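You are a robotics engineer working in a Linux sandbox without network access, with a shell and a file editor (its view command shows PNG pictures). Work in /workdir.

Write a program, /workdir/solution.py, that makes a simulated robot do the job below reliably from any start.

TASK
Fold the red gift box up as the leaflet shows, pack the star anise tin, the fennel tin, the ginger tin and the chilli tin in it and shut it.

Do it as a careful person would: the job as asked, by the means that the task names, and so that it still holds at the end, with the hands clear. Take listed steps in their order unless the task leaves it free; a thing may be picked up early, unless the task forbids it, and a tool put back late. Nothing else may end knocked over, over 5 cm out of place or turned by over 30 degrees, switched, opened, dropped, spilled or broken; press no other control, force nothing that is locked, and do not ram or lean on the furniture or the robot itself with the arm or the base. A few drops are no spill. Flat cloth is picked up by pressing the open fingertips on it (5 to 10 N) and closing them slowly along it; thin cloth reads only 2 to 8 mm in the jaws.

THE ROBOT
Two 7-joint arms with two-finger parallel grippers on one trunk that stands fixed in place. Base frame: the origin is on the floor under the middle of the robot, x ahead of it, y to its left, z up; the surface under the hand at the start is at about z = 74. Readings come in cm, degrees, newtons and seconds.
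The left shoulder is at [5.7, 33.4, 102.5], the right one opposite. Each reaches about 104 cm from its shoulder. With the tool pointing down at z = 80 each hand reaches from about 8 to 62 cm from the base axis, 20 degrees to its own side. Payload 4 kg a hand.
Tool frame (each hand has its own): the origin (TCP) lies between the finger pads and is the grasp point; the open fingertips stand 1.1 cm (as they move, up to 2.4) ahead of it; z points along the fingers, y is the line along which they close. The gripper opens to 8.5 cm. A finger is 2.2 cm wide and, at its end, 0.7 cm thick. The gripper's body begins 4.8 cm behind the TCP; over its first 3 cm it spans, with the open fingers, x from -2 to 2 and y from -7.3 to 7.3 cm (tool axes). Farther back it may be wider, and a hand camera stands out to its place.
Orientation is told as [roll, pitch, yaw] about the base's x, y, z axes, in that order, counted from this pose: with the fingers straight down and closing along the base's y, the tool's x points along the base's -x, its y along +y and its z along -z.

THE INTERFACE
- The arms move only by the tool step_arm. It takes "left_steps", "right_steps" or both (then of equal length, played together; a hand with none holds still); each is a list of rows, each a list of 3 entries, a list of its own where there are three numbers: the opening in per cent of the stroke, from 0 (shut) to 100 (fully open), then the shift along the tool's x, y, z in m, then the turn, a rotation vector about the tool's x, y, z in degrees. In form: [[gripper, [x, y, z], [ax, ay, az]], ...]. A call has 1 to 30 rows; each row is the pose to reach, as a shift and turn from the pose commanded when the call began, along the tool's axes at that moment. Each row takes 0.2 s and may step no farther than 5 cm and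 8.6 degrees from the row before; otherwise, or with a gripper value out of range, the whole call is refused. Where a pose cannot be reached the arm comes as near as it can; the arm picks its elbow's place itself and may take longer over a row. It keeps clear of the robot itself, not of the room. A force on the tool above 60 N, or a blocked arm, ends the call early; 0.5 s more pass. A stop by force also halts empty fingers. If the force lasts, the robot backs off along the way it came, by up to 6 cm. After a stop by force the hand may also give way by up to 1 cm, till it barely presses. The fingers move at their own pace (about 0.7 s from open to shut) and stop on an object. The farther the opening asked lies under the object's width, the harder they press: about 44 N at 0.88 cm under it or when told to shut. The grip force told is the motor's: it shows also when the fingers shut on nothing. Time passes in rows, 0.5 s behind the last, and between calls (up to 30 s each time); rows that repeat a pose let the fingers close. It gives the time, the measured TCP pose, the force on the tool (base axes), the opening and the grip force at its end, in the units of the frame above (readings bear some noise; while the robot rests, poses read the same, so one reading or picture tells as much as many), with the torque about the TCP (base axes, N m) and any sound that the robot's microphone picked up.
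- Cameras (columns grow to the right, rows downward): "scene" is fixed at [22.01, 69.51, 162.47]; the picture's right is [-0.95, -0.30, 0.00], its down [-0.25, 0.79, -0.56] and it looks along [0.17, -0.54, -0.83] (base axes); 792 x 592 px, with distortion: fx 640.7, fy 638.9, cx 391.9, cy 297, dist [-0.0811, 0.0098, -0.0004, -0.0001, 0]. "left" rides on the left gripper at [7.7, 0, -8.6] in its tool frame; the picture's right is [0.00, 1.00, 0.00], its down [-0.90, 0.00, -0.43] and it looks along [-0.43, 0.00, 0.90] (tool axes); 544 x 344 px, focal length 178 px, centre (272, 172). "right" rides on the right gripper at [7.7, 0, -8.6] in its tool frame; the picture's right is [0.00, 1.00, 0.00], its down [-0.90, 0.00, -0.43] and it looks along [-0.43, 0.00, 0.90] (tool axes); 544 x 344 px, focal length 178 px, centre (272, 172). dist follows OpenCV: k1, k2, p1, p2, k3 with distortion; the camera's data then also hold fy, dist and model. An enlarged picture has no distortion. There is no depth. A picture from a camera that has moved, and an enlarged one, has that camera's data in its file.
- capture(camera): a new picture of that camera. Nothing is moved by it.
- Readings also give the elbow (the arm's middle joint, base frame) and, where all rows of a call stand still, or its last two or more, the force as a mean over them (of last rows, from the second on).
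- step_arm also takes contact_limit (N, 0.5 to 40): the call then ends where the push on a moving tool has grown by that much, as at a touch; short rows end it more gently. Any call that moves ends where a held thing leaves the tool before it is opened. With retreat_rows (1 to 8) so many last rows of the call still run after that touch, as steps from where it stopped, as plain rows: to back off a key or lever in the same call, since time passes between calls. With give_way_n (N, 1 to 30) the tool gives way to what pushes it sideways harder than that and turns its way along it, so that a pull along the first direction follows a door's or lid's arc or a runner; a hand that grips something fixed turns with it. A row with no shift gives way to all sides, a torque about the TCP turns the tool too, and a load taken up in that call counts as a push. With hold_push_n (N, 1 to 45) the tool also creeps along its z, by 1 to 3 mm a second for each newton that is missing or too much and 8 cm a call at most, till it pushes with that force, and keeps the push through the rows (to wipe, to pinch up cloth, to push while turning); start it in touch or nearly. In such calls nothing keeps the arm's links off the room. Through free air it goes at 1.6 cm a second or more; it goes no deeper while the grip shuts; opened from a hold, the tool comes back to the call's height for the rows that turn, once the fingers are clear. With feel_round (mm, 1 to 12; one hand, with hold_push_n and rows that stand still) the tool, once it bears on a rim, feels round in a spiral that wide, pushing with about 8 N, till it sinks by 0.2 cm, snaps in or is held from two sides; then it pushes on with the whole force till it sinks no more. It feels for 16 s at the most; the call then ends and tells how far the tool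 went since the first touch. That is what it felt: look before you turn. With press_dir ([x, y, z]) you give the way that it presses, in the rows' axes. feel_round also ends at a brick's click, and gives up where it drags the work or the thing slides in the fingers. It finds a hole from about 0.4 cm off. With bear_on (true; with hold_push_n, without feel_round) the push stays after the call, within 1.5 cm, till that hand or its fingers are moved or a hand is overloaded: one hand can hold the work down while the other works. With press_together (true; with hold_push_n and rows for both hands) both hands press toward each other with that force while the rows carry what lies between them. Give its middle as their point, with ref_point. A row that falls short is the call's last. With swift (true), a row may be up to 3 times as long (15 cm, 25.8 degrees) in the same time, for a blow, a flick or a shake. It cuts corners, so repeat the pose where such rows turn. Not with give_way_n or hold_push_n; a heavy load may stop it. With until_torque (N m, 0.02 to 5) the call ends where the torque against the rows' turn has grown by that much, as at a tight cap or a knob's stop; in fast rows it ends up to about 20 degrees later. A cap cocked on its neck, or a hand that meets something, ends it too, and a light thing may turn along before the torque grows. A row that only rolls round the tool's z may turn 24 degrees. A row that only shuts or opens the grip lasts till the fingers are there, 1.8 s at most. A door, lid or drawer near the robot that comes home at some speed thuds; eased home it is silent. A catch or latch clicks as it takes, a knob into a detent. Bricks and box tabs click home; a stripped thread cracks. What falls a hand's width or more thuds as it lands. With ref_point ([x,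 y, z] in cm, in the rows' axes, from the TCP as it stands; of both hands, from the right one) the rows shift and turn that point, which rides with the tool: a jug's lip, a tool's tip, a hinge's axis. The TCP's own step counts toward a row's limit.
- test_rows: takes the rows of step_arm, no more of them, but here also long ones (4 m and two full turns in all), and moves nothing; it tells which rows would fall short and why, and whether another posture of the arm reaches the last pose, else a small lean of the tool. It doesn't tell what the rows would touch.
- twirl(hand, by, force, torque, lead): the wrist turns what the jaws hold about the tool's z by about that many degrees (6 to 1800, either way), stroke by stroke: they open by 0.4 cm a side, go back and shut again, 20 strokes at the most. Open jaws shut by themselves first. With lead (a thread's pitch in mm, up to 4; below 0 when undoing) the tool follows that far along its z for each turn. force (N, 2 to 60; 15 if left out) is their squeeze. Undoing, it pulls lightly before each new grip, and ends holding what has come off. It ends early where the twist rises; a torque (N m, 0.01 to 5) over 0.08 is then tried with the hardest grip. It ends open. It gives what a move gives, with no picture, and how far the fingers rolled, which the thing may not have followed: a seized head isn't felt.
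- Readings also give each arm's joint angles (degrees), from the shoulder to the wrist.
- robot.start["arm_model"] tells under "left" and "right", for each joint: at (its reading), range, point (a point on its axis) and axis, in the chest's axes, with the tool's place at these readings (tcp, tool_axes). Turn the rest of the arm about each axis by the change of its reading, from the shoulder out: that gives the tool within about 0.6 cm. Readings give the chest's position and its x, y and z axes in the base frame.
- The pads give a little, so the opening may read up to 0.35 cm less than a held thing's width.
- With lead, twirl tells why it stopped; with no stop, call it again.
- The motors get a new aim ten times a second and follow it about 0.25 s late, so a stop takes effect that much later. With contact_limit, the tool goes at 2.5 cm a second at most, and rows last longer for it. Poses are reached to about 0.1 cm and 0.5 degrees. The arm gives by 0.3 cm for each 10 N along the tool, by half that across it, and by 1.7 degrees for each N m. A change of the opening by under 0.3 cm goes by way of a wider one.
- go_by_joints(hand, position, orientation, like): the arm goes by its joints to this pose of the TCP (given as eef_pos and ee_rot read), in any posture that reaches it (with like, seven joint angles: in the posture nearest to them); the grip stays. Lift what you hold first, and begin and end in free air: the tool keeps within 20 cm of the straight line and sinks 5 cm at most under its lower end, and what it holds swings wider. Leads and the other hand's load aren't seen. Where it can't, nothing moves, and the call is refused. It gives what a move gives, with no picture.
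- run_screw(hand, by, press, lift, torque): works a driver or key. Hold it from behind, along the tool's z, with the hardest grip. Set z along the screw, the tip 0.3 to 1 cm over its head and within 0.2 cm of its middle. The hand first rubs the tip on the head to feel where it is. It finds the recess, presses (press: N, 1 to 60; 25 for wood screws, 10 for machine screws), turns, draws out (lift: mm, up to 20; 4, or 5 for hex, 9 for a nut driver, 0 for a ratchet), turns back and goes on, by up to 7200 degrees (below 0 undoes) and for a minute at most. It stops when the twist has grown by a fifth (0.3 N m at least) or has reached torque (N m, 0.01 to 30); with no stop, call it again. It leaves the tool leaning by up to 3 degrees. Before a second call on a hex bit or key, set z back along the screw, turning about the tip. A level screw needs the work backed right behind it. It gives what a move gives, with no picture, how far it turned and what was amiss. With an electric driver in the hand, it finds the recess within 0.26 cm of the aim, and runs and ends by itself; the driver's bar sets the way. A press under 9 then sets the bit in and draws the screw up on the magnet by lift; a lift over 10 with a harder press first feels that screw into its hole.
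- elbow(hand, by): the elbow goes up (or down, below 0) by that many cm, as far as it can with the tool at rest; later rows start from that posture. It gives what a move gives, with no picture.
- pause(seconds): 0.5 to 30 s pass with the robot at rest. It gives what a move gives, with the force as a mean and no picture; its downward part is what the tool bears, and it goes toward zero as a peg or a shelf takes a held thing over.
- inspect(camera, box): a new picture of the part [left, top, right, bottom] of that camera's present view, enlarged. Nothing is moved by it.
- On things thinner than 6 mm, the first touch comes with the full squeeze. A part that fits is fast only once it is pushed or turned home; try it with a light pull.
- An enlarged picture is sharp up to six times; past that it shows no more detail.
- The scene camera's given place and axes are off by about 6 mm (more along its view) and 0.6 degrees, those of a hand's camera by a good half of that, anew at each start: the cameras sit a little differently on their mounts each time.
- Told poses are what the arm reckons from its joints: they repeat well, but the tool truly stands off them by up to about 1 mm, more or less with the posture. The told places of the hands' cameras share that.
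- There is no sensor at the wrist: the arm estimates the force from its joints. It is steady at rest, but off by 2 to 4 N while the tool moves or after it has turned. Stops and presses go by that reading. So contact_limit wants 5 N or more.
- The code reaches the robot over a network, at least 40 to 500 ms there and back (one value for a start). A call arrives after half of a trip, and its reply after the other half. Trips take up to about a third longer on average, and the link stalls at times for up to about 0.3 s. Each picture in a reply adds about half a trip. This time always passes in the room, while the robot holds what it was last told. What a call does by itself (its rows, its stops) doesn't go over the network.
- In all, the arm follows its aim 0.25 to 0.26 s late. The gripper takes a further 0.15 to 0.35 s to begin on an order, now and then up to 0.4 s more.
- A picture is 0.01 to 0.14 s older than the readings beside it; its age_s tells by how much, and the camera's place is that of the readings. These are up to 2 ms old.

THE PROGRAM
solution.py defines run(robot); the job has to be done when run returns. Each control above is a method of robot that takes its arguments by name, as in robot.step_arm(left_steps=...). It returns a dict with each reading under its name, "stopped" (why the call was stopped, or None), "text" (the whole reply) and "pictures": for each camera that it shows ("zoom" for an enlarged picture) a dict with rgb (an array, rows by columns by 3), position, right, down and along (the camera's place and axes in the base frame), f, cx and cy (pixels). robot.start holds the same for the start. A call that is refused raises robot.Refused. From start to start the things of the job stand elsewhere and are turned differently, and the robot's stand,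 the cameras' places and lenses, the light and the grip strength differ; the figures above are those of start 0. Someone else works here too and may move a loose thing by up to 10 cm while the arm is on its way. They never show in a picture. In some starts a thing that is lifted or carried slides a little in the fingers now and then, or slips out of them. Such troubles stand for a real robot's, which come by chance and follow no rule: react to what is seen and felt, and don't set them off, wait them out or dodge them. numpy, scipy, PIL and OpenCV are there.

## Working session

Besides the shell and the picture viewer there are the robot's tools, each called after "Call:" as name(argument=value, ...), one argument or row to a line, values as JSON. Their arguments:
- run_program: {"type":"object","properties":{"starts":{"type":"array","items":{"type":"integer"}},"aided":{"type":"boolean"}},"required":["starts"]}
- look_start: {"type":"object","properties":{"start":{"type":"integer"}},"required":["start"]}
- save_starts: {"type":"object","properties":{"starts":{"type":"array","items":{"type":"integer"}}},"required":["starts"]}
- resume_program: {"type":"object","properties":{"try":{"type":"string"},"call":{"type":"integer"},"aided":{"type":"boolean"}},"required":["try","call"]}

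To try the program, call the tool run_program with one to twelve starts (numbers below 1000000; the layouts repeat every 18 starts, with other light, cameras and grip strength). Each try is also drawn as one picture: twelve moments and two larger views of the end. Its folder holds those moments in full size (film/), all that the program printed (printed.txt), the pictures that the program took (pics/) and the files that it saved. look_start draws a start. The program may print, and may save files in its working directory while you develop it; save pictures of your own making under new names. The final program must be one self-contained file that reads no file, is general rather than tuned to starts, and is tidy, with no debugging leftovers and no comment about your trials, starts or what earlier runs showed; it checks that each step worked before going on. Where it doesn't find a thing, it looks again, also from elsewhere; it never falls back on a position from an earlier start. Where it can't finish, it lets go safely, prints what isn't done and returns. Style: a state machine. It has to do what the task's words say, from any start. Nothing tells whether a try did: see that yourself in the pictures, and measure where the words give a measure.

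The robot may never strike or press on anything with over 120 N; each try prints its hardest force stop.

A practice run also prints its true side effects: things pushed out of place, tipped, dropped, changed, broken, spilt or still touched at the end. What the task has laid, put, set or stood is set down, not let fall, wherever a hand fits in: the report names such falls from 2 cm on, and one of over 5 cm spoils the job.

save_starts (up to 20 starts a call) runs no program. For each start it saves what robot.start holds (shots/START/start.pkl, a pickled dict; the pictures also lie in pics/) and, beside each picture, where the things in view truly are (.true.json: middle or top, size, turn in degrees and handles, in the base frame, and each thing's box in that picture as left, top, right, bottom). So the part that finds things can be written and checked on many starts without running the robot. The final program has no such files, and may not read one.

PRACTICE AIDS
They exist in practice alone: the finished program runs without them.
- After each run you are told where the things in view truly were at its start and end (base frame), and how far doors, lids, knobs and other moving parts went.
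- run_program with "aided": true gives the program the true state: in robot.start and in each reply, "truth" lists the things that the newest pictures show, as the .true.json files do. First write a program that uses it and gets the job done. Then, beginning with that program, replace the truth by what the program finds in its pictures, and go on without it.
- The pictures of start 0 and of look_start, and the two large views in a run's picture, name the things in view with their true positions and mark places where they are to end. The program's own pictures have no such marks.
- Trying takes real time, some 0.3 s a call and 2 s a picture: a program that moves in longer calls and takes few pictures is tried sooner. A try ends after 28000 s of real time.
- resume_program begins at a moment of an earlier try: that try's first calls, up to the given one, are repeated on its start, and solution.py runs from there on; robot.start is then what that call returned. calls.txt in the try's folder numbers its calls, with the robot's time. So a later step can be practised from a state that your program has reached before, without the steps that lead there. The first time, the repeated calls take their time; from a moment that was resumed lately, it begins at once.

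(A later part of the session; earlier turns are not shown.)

```bash
cd /workdir; ls; wc -l src/*.py
```

```text
dev
ed.py
lg.py
log.txt
mk.sh
off.sh
pics
rect.py
runs
sheet.py
shots
solution.py
src
start0
summ.py
summ2.py
  310 src/1_model.py
  203 src/2_hands.py
  319 src/3_eyes.py
  197 src/4_work.py
  517 src/5_steps.py
  101 src/6_job.py
 1647 total
```

```bash
cd /workdir; cat src/1_model.py src/2_hands.py
```

```text
"""Fold the flat gift box, pack the four spice tins into it and shut it.

The program is a state machine. After every step it looks at the box with both
hand cameras, fits a hinged model of the card to the pictures, and takes the
first step of the leaflet that is not done yet; a step that failed is thus
simply taken again.

Lengths are in cm, angles in degrees and forces in N. In the box frame u points
to the right, v from the front wall to the back wall and w up.
"""
import re
from collections import Counter, namedtuple
from enum import Enum
from itertools import islice, product
from operator import itemgetter

import cv2
import numpy as np
from scipy.optimize import linear_sum_assignment
from scipy.spatial.distance import cdist
from scipy.spatial.transform import Rotation

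TABLE = 74.0
MAST = np.array([-6.4, 0.0])     # the robot's own mast, between its arms
HANDS = ("left", "right")
OTHER = {"left": "right", "right": "left"}
SIGN = {"left": -1, "right": 1, "front": -1, "back": 1}
U, V, UP = np.eye(3)
first_item = itemgetter(0)


class Trouble(Exception):
    """A step did not go as it should."""


def require(condition, complaint):
    if not condition:
        raise Trouble(complaint)


# ---------------------------------------------------------------- geometry

def unit(vector):
    return np.asarray(vector, float) / np.linalg.norm(vector)


def turn(axis, angle):
    """The rotation matrix for an angle about an axis."""
    return cv2.Rodrigues(unit(axis) * np.radians(angle))[0]


def rotvec(matrix):
    return np.degrees(Rotation.from_matrix(matrix).as_rotvec())


def from_rotvec(vector):
    return cv2.Rodrigues(np.radians(vector))[0]


def swing(start, toward, angle):
    """The direction that lies by an angle from one unit vector toward another."""
    return start * np.cos(np.radians(angle)) + toward * np.sin(np.radians(angle))


def wrap(angle):
    return (angle + 180) % 360 - 180


def span(first, last, step):
    """Even values from first to last, no more than a step apart."""
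    return np.linspace(first, last, 2 + int(abs(last - first) / step))


def tool_axes(along, camera):
    """Tool axes with the fingers along one direction and the camera toward another."""
    z = unit(along)
    x = unit(camera - z * (camera @ z))
    return np.stack([x, np.cross(z, x), z], 1)


def leaning(toward, angle, camera):
    """Axes of a downward tool whose wrist leans toward a level direction."""
    return turn(np.cross(UP, toward), angle) @ tool_axes(-UP, camera)


# ------------------------------------------------------------- the gripper

STROKE = 8.5
HALF_FINGER = 1.1
CAMERA_PLACE = np.array([7.7, 0, -8.6])
# The corners of the shut fingers' end, from the middle between the fingertips.
TIP_CORNERS = np.array([(a * HALF_FINGER, b * y, z) for a in (-1, 1) for b in (-1, 1)
                        for y, z in ((0.75, 0), (1.3, -0.6))])


def tip_ahead(opening):
    """How far the fingertips stand ahead of the TCP."""
    return np.interp(opening, np.linspace(0, STROKE, 9),
                     [2.40, 2.42, 2.39, 2.32, 2.20, 2.02, 1.78, 1.48, 1.09])


class Pose(namedtuple("Pose", "place axes opening")):
    """The TCP's place, the tool's axes (as columns) and the opening of the fingers."""

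    @classmethod
    def at_tip(cls, tip, axes, opening=0.0):
        return cls(tip - axes[:, 2] * tip_ahead(opening), axes, opening)

    def tip(self):
        return self.place + self.axes[:, 2] * tip_ahead(self.opening)

    def shifted(self, shift):
        return self._replace(place=self.place + shift)

    def backed(self, distance):
        return self.shifted(-self.axes[:, 2] * distance)

    def opened(self, opening):
        return self._replace(opening=opening)

    def balls(self):
        """Centres and radii of balls that fill the fingers, links, camera and wrist."""
        half, tip = self.opening / 2, tip_ahead(self.opening)
        balls = [(0, 0, -6.8, 2), (0, 0, -11.3, 3.8), (5.8, 0, -15.3, 2.2)]
        balls += [(0, 0, -z, 4.7) for z in range(16, 33, 4)]
        for s in (-1, 1):
            balls += [(7.6, s * 0.6, -9.8, 2.3), (5.8, s * 2.6, -15.3, 2.2), (-4, s, -10, 1.8)]
            for z, radius in ((0.45, 0.45), (1.3, 0.65), (2.3, 0.65), (3.3, 0.65), (4.4, 0.85)):
                balls += [(x, s * (half + radius), tip - z, radius) for x in (-0.6, 0.6)]
            knuckle = (5.5 + half / 6, tip - 8.8 - half / 4)
            for y, z in np.linspace((half + 2.4, tip - 5), knuckle, 4):
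                balls.append((0, s * y, z, 0.9))
            for y, z in np.linspace((half + 0.9, tip - 5.2), (2.8, -7), 4):
                balls += [(x, s * y, z, 0.9) for x in (-1.2, 1.2)]
        balls = np.array(balls)
        return balls[:, :3] @ self.axes.T + self.place, balls[:, 3]


def join(*sets):
    """Several sets of balls as one."""
    return [np.concatenate(part) for part in zip(*sets)]


def gap(balls, others):
    """The least distance between two sets of balls."""
    return (cdist(balls[0], others[0]) - balls[1][:, None] - others[1]).min()


# ----------------------------------------------------------------- the box

CARD = 0.3
WALL = 6.09          # height of the walls
HALF_DEPTH = 6.15    # v of the back wall's hinge
EAR_HINGE = 10.0     # u of the ears' hinges, and of the middle of a finished side wall
EAR = 5.62
SIDE_HINGE = 10.32
SIDE_END = 23.0
WING_HINGE = 9.2
LID = 11.98

Panel = namedtuple("Panel", "parent hinge axis outline")


def cut_blank():
    """The panels of the flat blank, each after the one that it hangs on."""
    def panel(parent, hinge, outline):
        hinge = np.array([*hinge, CARD / 2])
        outline = np.array(outline, np.float32)
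        if cv2.contourArea(outline, oriented=True) < 0:
            outline = outline[::-1]
        return Panel(parent, hinge, np.cross(hinge, UP),
                     np.c_[outline, np.full(len(outline), CARD / 2)])

    def both_sides(half):
        return half + [(-u, v) for u, v in half[::-1]]

    panels = {
        "base": panel(None, (0, 0), both_sides([(10.3, -6.15), (10.3, 6.15)])),
        "front": panel("base", (0, -6.15), both_sides(
            [(10, -6.15), (10, -12.24), (1.1, -12.24), (0.95, -11.7), (0.5, -11.25)])),
        "back": panel("base", (0, 6.15), both_sides([(10, 6.15), (10, 12.24)])),
        "lid": panel("back", (0, 12.24), both_sides([(9.2, 12.24), (9.2, 24.22)])),
        "tuck": panel("lid", (0, 24.22), both_sides(
            [(8.7, 24.22), (8.7, 27.3), (8.4, 28.4), (7.5, 29.3), (6.4, 29.6)])),
    }
    ear = [(10, 6.45), (15.2, 6.45), (15.62, 6.9), (15.62, 10.4), (13.2, 11.75), (10, 11.95)]
    wing = [(9.2, 12.5), (10.6, 12.8), (11.9, 13.8), (13.2, 15.6), (14.33, 17.6), (14.33, 21.7),
            (9.2, 23.5)]
    for side in HANDS:
        for name, parent, outline in (
                ("front ear", "front", [(u, -v) for u, v in ear]),
                ("back ear", "back", ear),
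                ("outer", "base", [(10.32, -6.25), (16.43, -6.25), (16.43, 6.25), (10.32, 6.25)]),
                ("top", side + " outer", [(16.43, -5.88), (17.1, -5.85), (17.1, 5.85), (16.43, 5.88)]),
                ("inner", side + " top", [(17.1, -5.85), (23, -5.55), (23, 5.55), (17.1, 5.85)]),
                ("wing", "lid", wing)):
            outline = [(SIGN[side] * u, v) for u, v in outline]
            panels[f"{side} {name}"] = panel(parent, (outline[0][0], 0), outline)
    return panels


def dot_panel(outline):
    """Points all over a panel."""
    edges = [np.linspace(a, b, 2 + int(np.linalg.norm(b - a)))
             for a, b in zip(outline, np.roll(outline, -1, 0))]
    middle = outline.mean(0)
    return np.vstack([middle + (np.vstack(edges) - middle) * f for f in (1, 0.65, 0.3)])


PANELS = cut_blank()
HINGES = [name for name in PANELS if name != "base"]
DOTS = {name: dot_panel(panel.outline) for name, panel in PANELS.items()}


class Box(dict):
    """Where the box stands (x, y, z, yaw) and how far each panel is folded."""

    @classmethod
    def flat(cls, x, y, yaw):
        return cls(dict.fromkeys(HINGES, 0.0), x=x, y=y, z=TABLE, yaw=yaw)

    def but(self, changes):
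        return Box({name: float(value) for name, value in {**self, **changes}.items()})

    @property
    def origin(self):
        return np.array([self["x"], self["y"], self["z"]])

    @property
    def axes(self):
        return turn(UP, self["yaw"])

    def point(self, local):
        return self.origin + self.axes @ local

    def local(self, point):
        return (point - self.origin) @ self.axes

    def pose(self, tip, axes, opening=0.0):
        """The hand's pose for a fingertip place and tool axes in the box frame."""
        return Pose.at_tip(self.point(tip), self.axes @ axes, opening)

    def frames(self):
        """For each panel, the rotation and shift from the flat blank into the room."""
        frames = {"base": (self.axes, self.origin)}
        for name in HINGES:
            panel = PANELS[name]
            axes, shift = frames[panel.parent]
            folded = axes @ turn(panel.axis, self[name])
            frames[name] = folded, shift + (axes - folded) @ panel.hinge
        return frames

    def dots(self):
        return np.vstack([DOTS[name] @ axes.T + shift
                          for name, (axes, shift) in self.frames().items()])


class Flap(namedtuple("Flap", "hinge flat inward")):
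    """A hinge in the box frame: a point on it, the flap's way at 0 and at 90 degrees."""

    def along(self, angle):
        return swing(self.flat, self.inward, angle)

    def normal(self, angle):
        return self.along(angle + 90)

    def point(self, angle, radius, inside=-CARD / 2):
        """A point at some distance from the hinge; by default, on the outer face."""
        return self.hinge + self.along(angle) * radius + self.normal(angle) * inside


def wall_flap(end, u=0.0):
    return Flap(np.array([u, SIGN[end] * HALF_DEPTH, CARD / 2]), SIGN[end] * V, UP)


def ear_flap(side, end, wall_angle, height=0.0):
    wall = wall_flap(end, SIGN[side] * EAR_HINGE)
    return Flap(wall.point(wall_angle, height, 0), SIGN[side] * U, wall.normal(wall_angle))


def lid_flap(back_angle, u=0.0):
    back = wall_flap("back", u)
    return Flap(back.point(back_angle, WALL, 0), back.along(back_angle), back.normal(back_angle))


def tuck_flap(lid, lid_angle):
    return Flap(lid.point(lid_angle, LID, 0), lid.along(lid_angle), lid.normal(lid_angle))


# ---------------------------------------------------------------- the tins

TIN_RADIUS, TIN_HEIGHT = 2.3, 3.2
TIN_COLOURS = {"star anise": (70, 44, 28), "fennel": (52, 76, 47),
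               "ginger": (130, 104, 40), "chilli": (122, 65, 38)}
TIN_SLOTS = ((-3.3, 3.0), (3.3, 3.0), (-3.3, -2.3), (3.3, -2.3))


class Tin(namedtuple("Tin", "middle axis colour")):
    """A tin; its axis points from its bottom to its lid."""

    def dots(self):
        axes = tool_axes(self.axis, U + V + UP)
        rings = [swing(U, V, angle) * radius + UP * height for angle in range(0, 360, 18)
                 for radius, height in ((1, 1.4), (2.1, 1.4), (2.1, 0.5), (2.1, -0.5), (2.1, -1.4))]
        return self.middle + rings @ axes.T

    def distance(self, point):
        return np.linalg.norm((self.middle - point)[:2])


# --------------------------------------------------------- moving the hands

class Arm:
    """The kinematics of one arm."""

    def __init__(self, start, hand):
        model = start["arm_model"][hand]
        chest, axes = np.array(start["chest position"]), np.array(start["chest axes"])
        self.sign = -SIGN[hand]
        self.zero = np.array(model["at"])
        self.low, self.high = np.array(model["range"]).T
        self.points = np.array(model["point"]) @ axes + chest
        self.joint_axes = np.array(model["axis"]) @ axes
        self.tcp = np.array(model["tcp"]) @ axes + chest
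        self.tool = from_rotvec(rotvec((np.array(model["tool_axes"]) @ axes).T))

    def forward(self, joints):
        """The tool's pose, and the joints' places and axes."""
        rotation, shift, points, axes = np.eye(3), np.zeros(3), [], []
        for point, axis, angle in zip(self.points, self.joint_axes, joints - self.zero):
            points.append(rotation @ point + shift)
            axes.append(rotation @ axis)
            rotation = rotation @ turn(axis, angle)
            shift = points[-1] - rotation @ point
        return Pose(rotation @ self.tcp + shift, rotation @ self.tool, 0), np.array(points), np.array(axes)

    def posture(self, pose):
        """The joint angles for a pose, with the elbow up."""
        wrist = pose.backed(np.linalg.norm(self.tcp - self.points[5])).place - self.points[0]
        bearing = np.degrees(np.arctan2(wrist[1], wrist[0]))
        heading = np.degrees(np.arctan2(pose.axes[1, 0] + pose.axes[0, 1],
                                        pose.axes[0, 0] - pose.axes[1, 1]))
        joints = np.array([-self.sign * bearing, 35, 0, 95, 0, 50, self.sign * (bearing - heading)])
        weights = np.array([1, 1, 0.15, 1, 1, 1, 1])
        for _ in range(60):
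            now, points, axes = self.forward(joints)
            error = np.r_[(pose.place - now.place) / 30, np.radians(rotvec(pose.axes @ now.axes.T))]
            if np.linalg.norm(error) < 1e-3:
                break
            slope = np.vstack([np.cross(axes, now.place - points).T / 30, axes.T]) * weights
            change = weights * (slope.T @ np.linalg.solve(slope @ slope.T + 1e-3 * np.eye(6), error))
            joints += np.degrees(change) * min(1, 0.4 / np.abs(change).max())
        return wrap(joints)

    def ease(self, pose):
        """Rates how far the joints stay from their ends at a pose, and the links from the mast."""
        joints = self.posture(pose)
        reached, points, _ = self.forward(joints)
        margins = np.r_[joints - self.low, self.high - joints,
                        3 * (np.linalg.norm(points[:, :2] - MAST, axis=1) - 15)]
        return margins.min() - 10 * np.linalg.norm(reached.place - pose.place)

    def balls(self, joints):
        """Balls along the arm's links, from its foot to the wrist."""
        points = self.forward(joints)[1]
        centres = np.linspace(points[:-1], points[1:], 5).reshape(-1, 3)
        return centres, np.full(len(centres), 5.0)


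class Hands:
    """Moves both hands along poses and keeps track of where they were sent."""

    def __init__(self, robot):
        self.robot = robot
        self.reading = robot.start
        self.arms = {hand: Arm(robot.start, hand) for hand in HANDS}
        self.aim = {hand: self.measured(hand) for hand in HANDS}
        self.clicks = 0

    def measured(self, hand):
        axes = Rotation.from_euler("xyz", self.reading[hand + "_ee_rot"], degrees=True).as_matrix()
        return Pose(np.array(self.reading[hand + "_eef_pos"]), axes * [-1, 1, -1], self.width(hand))

    def width(self, hand):
        return self.reading[hand + "_grip_width"]

    def force(self, hand):
        return np.array(self.reading[hand + "_force"])

    def squeeze(self, hand):
        return self.reading[hand + "_grip_force"]

    def joints(self, hand):
        return np.array(self.reading[hand + "_joint angles"])

    def resync(self, hand):
        self.aim[hand] = self.measured(hand).opened(self.aim[hand].opening)

    def send(self, hand, rows, **options):
        """Play up to 30 poses in one call."""
        start = self.aim[hand]
        options[hand + "_steps"] = [
            [float(np.clip(100 * pose.opening / STROKE, 0, 100)),
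             ((pose.place - start.place) @ start.axes / 100).tolist(),
             rotvec(start.axes.T @ pose.axes).tolist()] for pose in rows]
        self.reading = self.robot.step_arm(**options)
        self.clicks += "".join(re.findall("heard:.*", self.reading["text"])).count("click")
        self.aim[hand] = rows[-1]

    def play(self, hand, rows, carrying=False):
        """Play poses row by row, going on after harmless interruptions."""
        while rows:
            self.send(hand, rows[:30])
            stop = self.reading["stopped"]
            short = re.search(r"out of reach.*?row (\d+).*short by ([\d.]+) cm and ([\d.]+)",
                              self.reading["text"])
            if not stop and not short:
                rows = rows[30:]
                continue
            row = short or re.search(r"row (\d+)", stop)
            done = int(row[1]) if row else 30
            self.aim[hand] = rows[:done][-1]
            self.resync(hand)
            require(not stop or ("left the tool" in stop and not carrying), stop)
            require(not short or (float(short[2]) < 1.5 and float(short[3]) < 10),
                    "a pose is out of reach")
            rows = self.rows(hand, rows[done:])

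    def rows(self, hand, poses, step=4.0, turning=8.0):
        """Poses with more between them, so that no row is too long."""
        rows, last = [], self.aim[hand]
        for pose in poses:
            shift, twist = pose.place - last.place, rotvec(last.axes.T @ pose.axes)
            count = 1 + int(max(np.linalg.norm(shift) / step, np.linalg.norm(twist) / turning))
            rows += [Pose(last.place + shift * f, last.axes @ from_rotvec(twist * f),
                          last.opening + (pose.opening - last.opening) * f)
                     for f in np.arange(1, count + 1) / count]
            last = pose
        return rows

    def move(self, hand, *poses, step=4.0, turning=8.0, rest=0, carrying=False):
        rows = self.rows(hand, poses, step, turning)
        self.play(hand, rows + rows[-1:] * rest, carrying)

    def grip(self, hand, opening):
        """Open or shut the fingers and return the width at which they end."""
        if opening != self.aim[hand].opening:
            self.move(hand, self.aim[hand].opened(opening))
        return self.width(hand)

    def press(self, hand, force, keep=False, shifts=()):
        """Press straight down, also during some shifts; with keep, till the hand is moved again."""
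        pose = self.aim[hand]
        self.send(hand, [pose] * 5 + [pose.shifted(shift) for shift in shifts],
                  hold_push_n=force, bear_on=keep, press_dir=(-UP @ pose.axes).tolist())
        self.resync(hand)
        require(not self.reading["stopped"], self.reading["stopped"])

    def touch(self, hand, pose, force):
        """Go gently toward a pose and tell whether something was met on the way."""
        self.send(hand, self.rows(hand, [pose], step=0.4), contact_limit=force)
        if self.reading["stopped"]:
            self.resync(hand)
        return bool(self.reading["stopped"])

    def by_joints(self, hand, pose):
        """Go to a pose in free air, taking the posture with the elbow up."""
        arm = self.arms[hand]
        angles = Rotation.from_matrix(pose.axes * [-1, 1, -1]).as_euler("xyz", degrees=True)
        self.reading = self.robot.go_by_joints(
            hand=hand, position=pose.place.tolist(), orientation=angles.tolist(),
            like=np.clip(arm.posture(pose), arm.low, arm.high).tolist())
        self.resync(hand)

    def route(self, hand, goal, things, later):
        """Poses that lead to the goal clear of the things and of the other hand.

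        The wrist turns the way round that leaves it free to go on to a later pose.
        """
        arm, start = self.arms[hand], self.aim[hand]
        posture, roll = arm.posture(goal), arm.posture(later)[6]
        posture[6] = roll + wrap(posture[6] - roll)
        postures = np.linspace(self.joints(hand), posture, 13)
        turns = [start.axes] + [arm.forward(q)[0].axes for q in postures[1:-1]] + [goal.axes]
        other_arm = self.arms[OTHER[hand]].balls(self.joints(OTHER[hand]))
        things = join(things, self.aim[OTHER[hand]].balls(), other_arm)
        wanted = min(2.5, gap(start.balls(), things) - 0.3, gap(goal.balls(), things) - 0.3)
        top = max(start.place[2], goal.place[2])
        ends = [(start.place, goal.place)]
        ends += [(np.r_[start.place[:2], z], np.r_[goal.place[:2], z]) for z in (top, top + 6, top + 12)]
        ends += [(end, end) for back, out, place in product((8, 0), (0, 12), ends[1])
                 for end in [place + (-back, arm.sign * out, 0)]]
        rated = []
        for first, last in ends:
            way = [Pose(place, axes, start.opening)
                   for place, axes in zip(np.linspace(first, last, len(turns)), turns)] + [goal]
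            rows = self.rows(hand, way, step=3)
            lack = max(wanted - min(gap(pose.balls(), things) for pose in rows), 0)
            lack += max(1 - min(gap(arm.balls(arm.posture(pose)), other_arm) for pose in way[:-1:4]), 0)
            lack += 5 * (first is not start.place and min(map(arm.ease, way[:-1:4])) < -8)
            if lack == 0:
                return rows
            rated.append((lack, rows))
        lack, rows = min(rated, key=first_item)
        require(lack < 2.2, f"there is no free way for the {hand} hand")
        return rows

    def travel(self, hand, goal, things, later=None, carrying=False):
        """Go to a pose through free air."""
        self.play(hand, self.route(hand, goal, things, later or goal), carrying)
        self.resync(hand)
```

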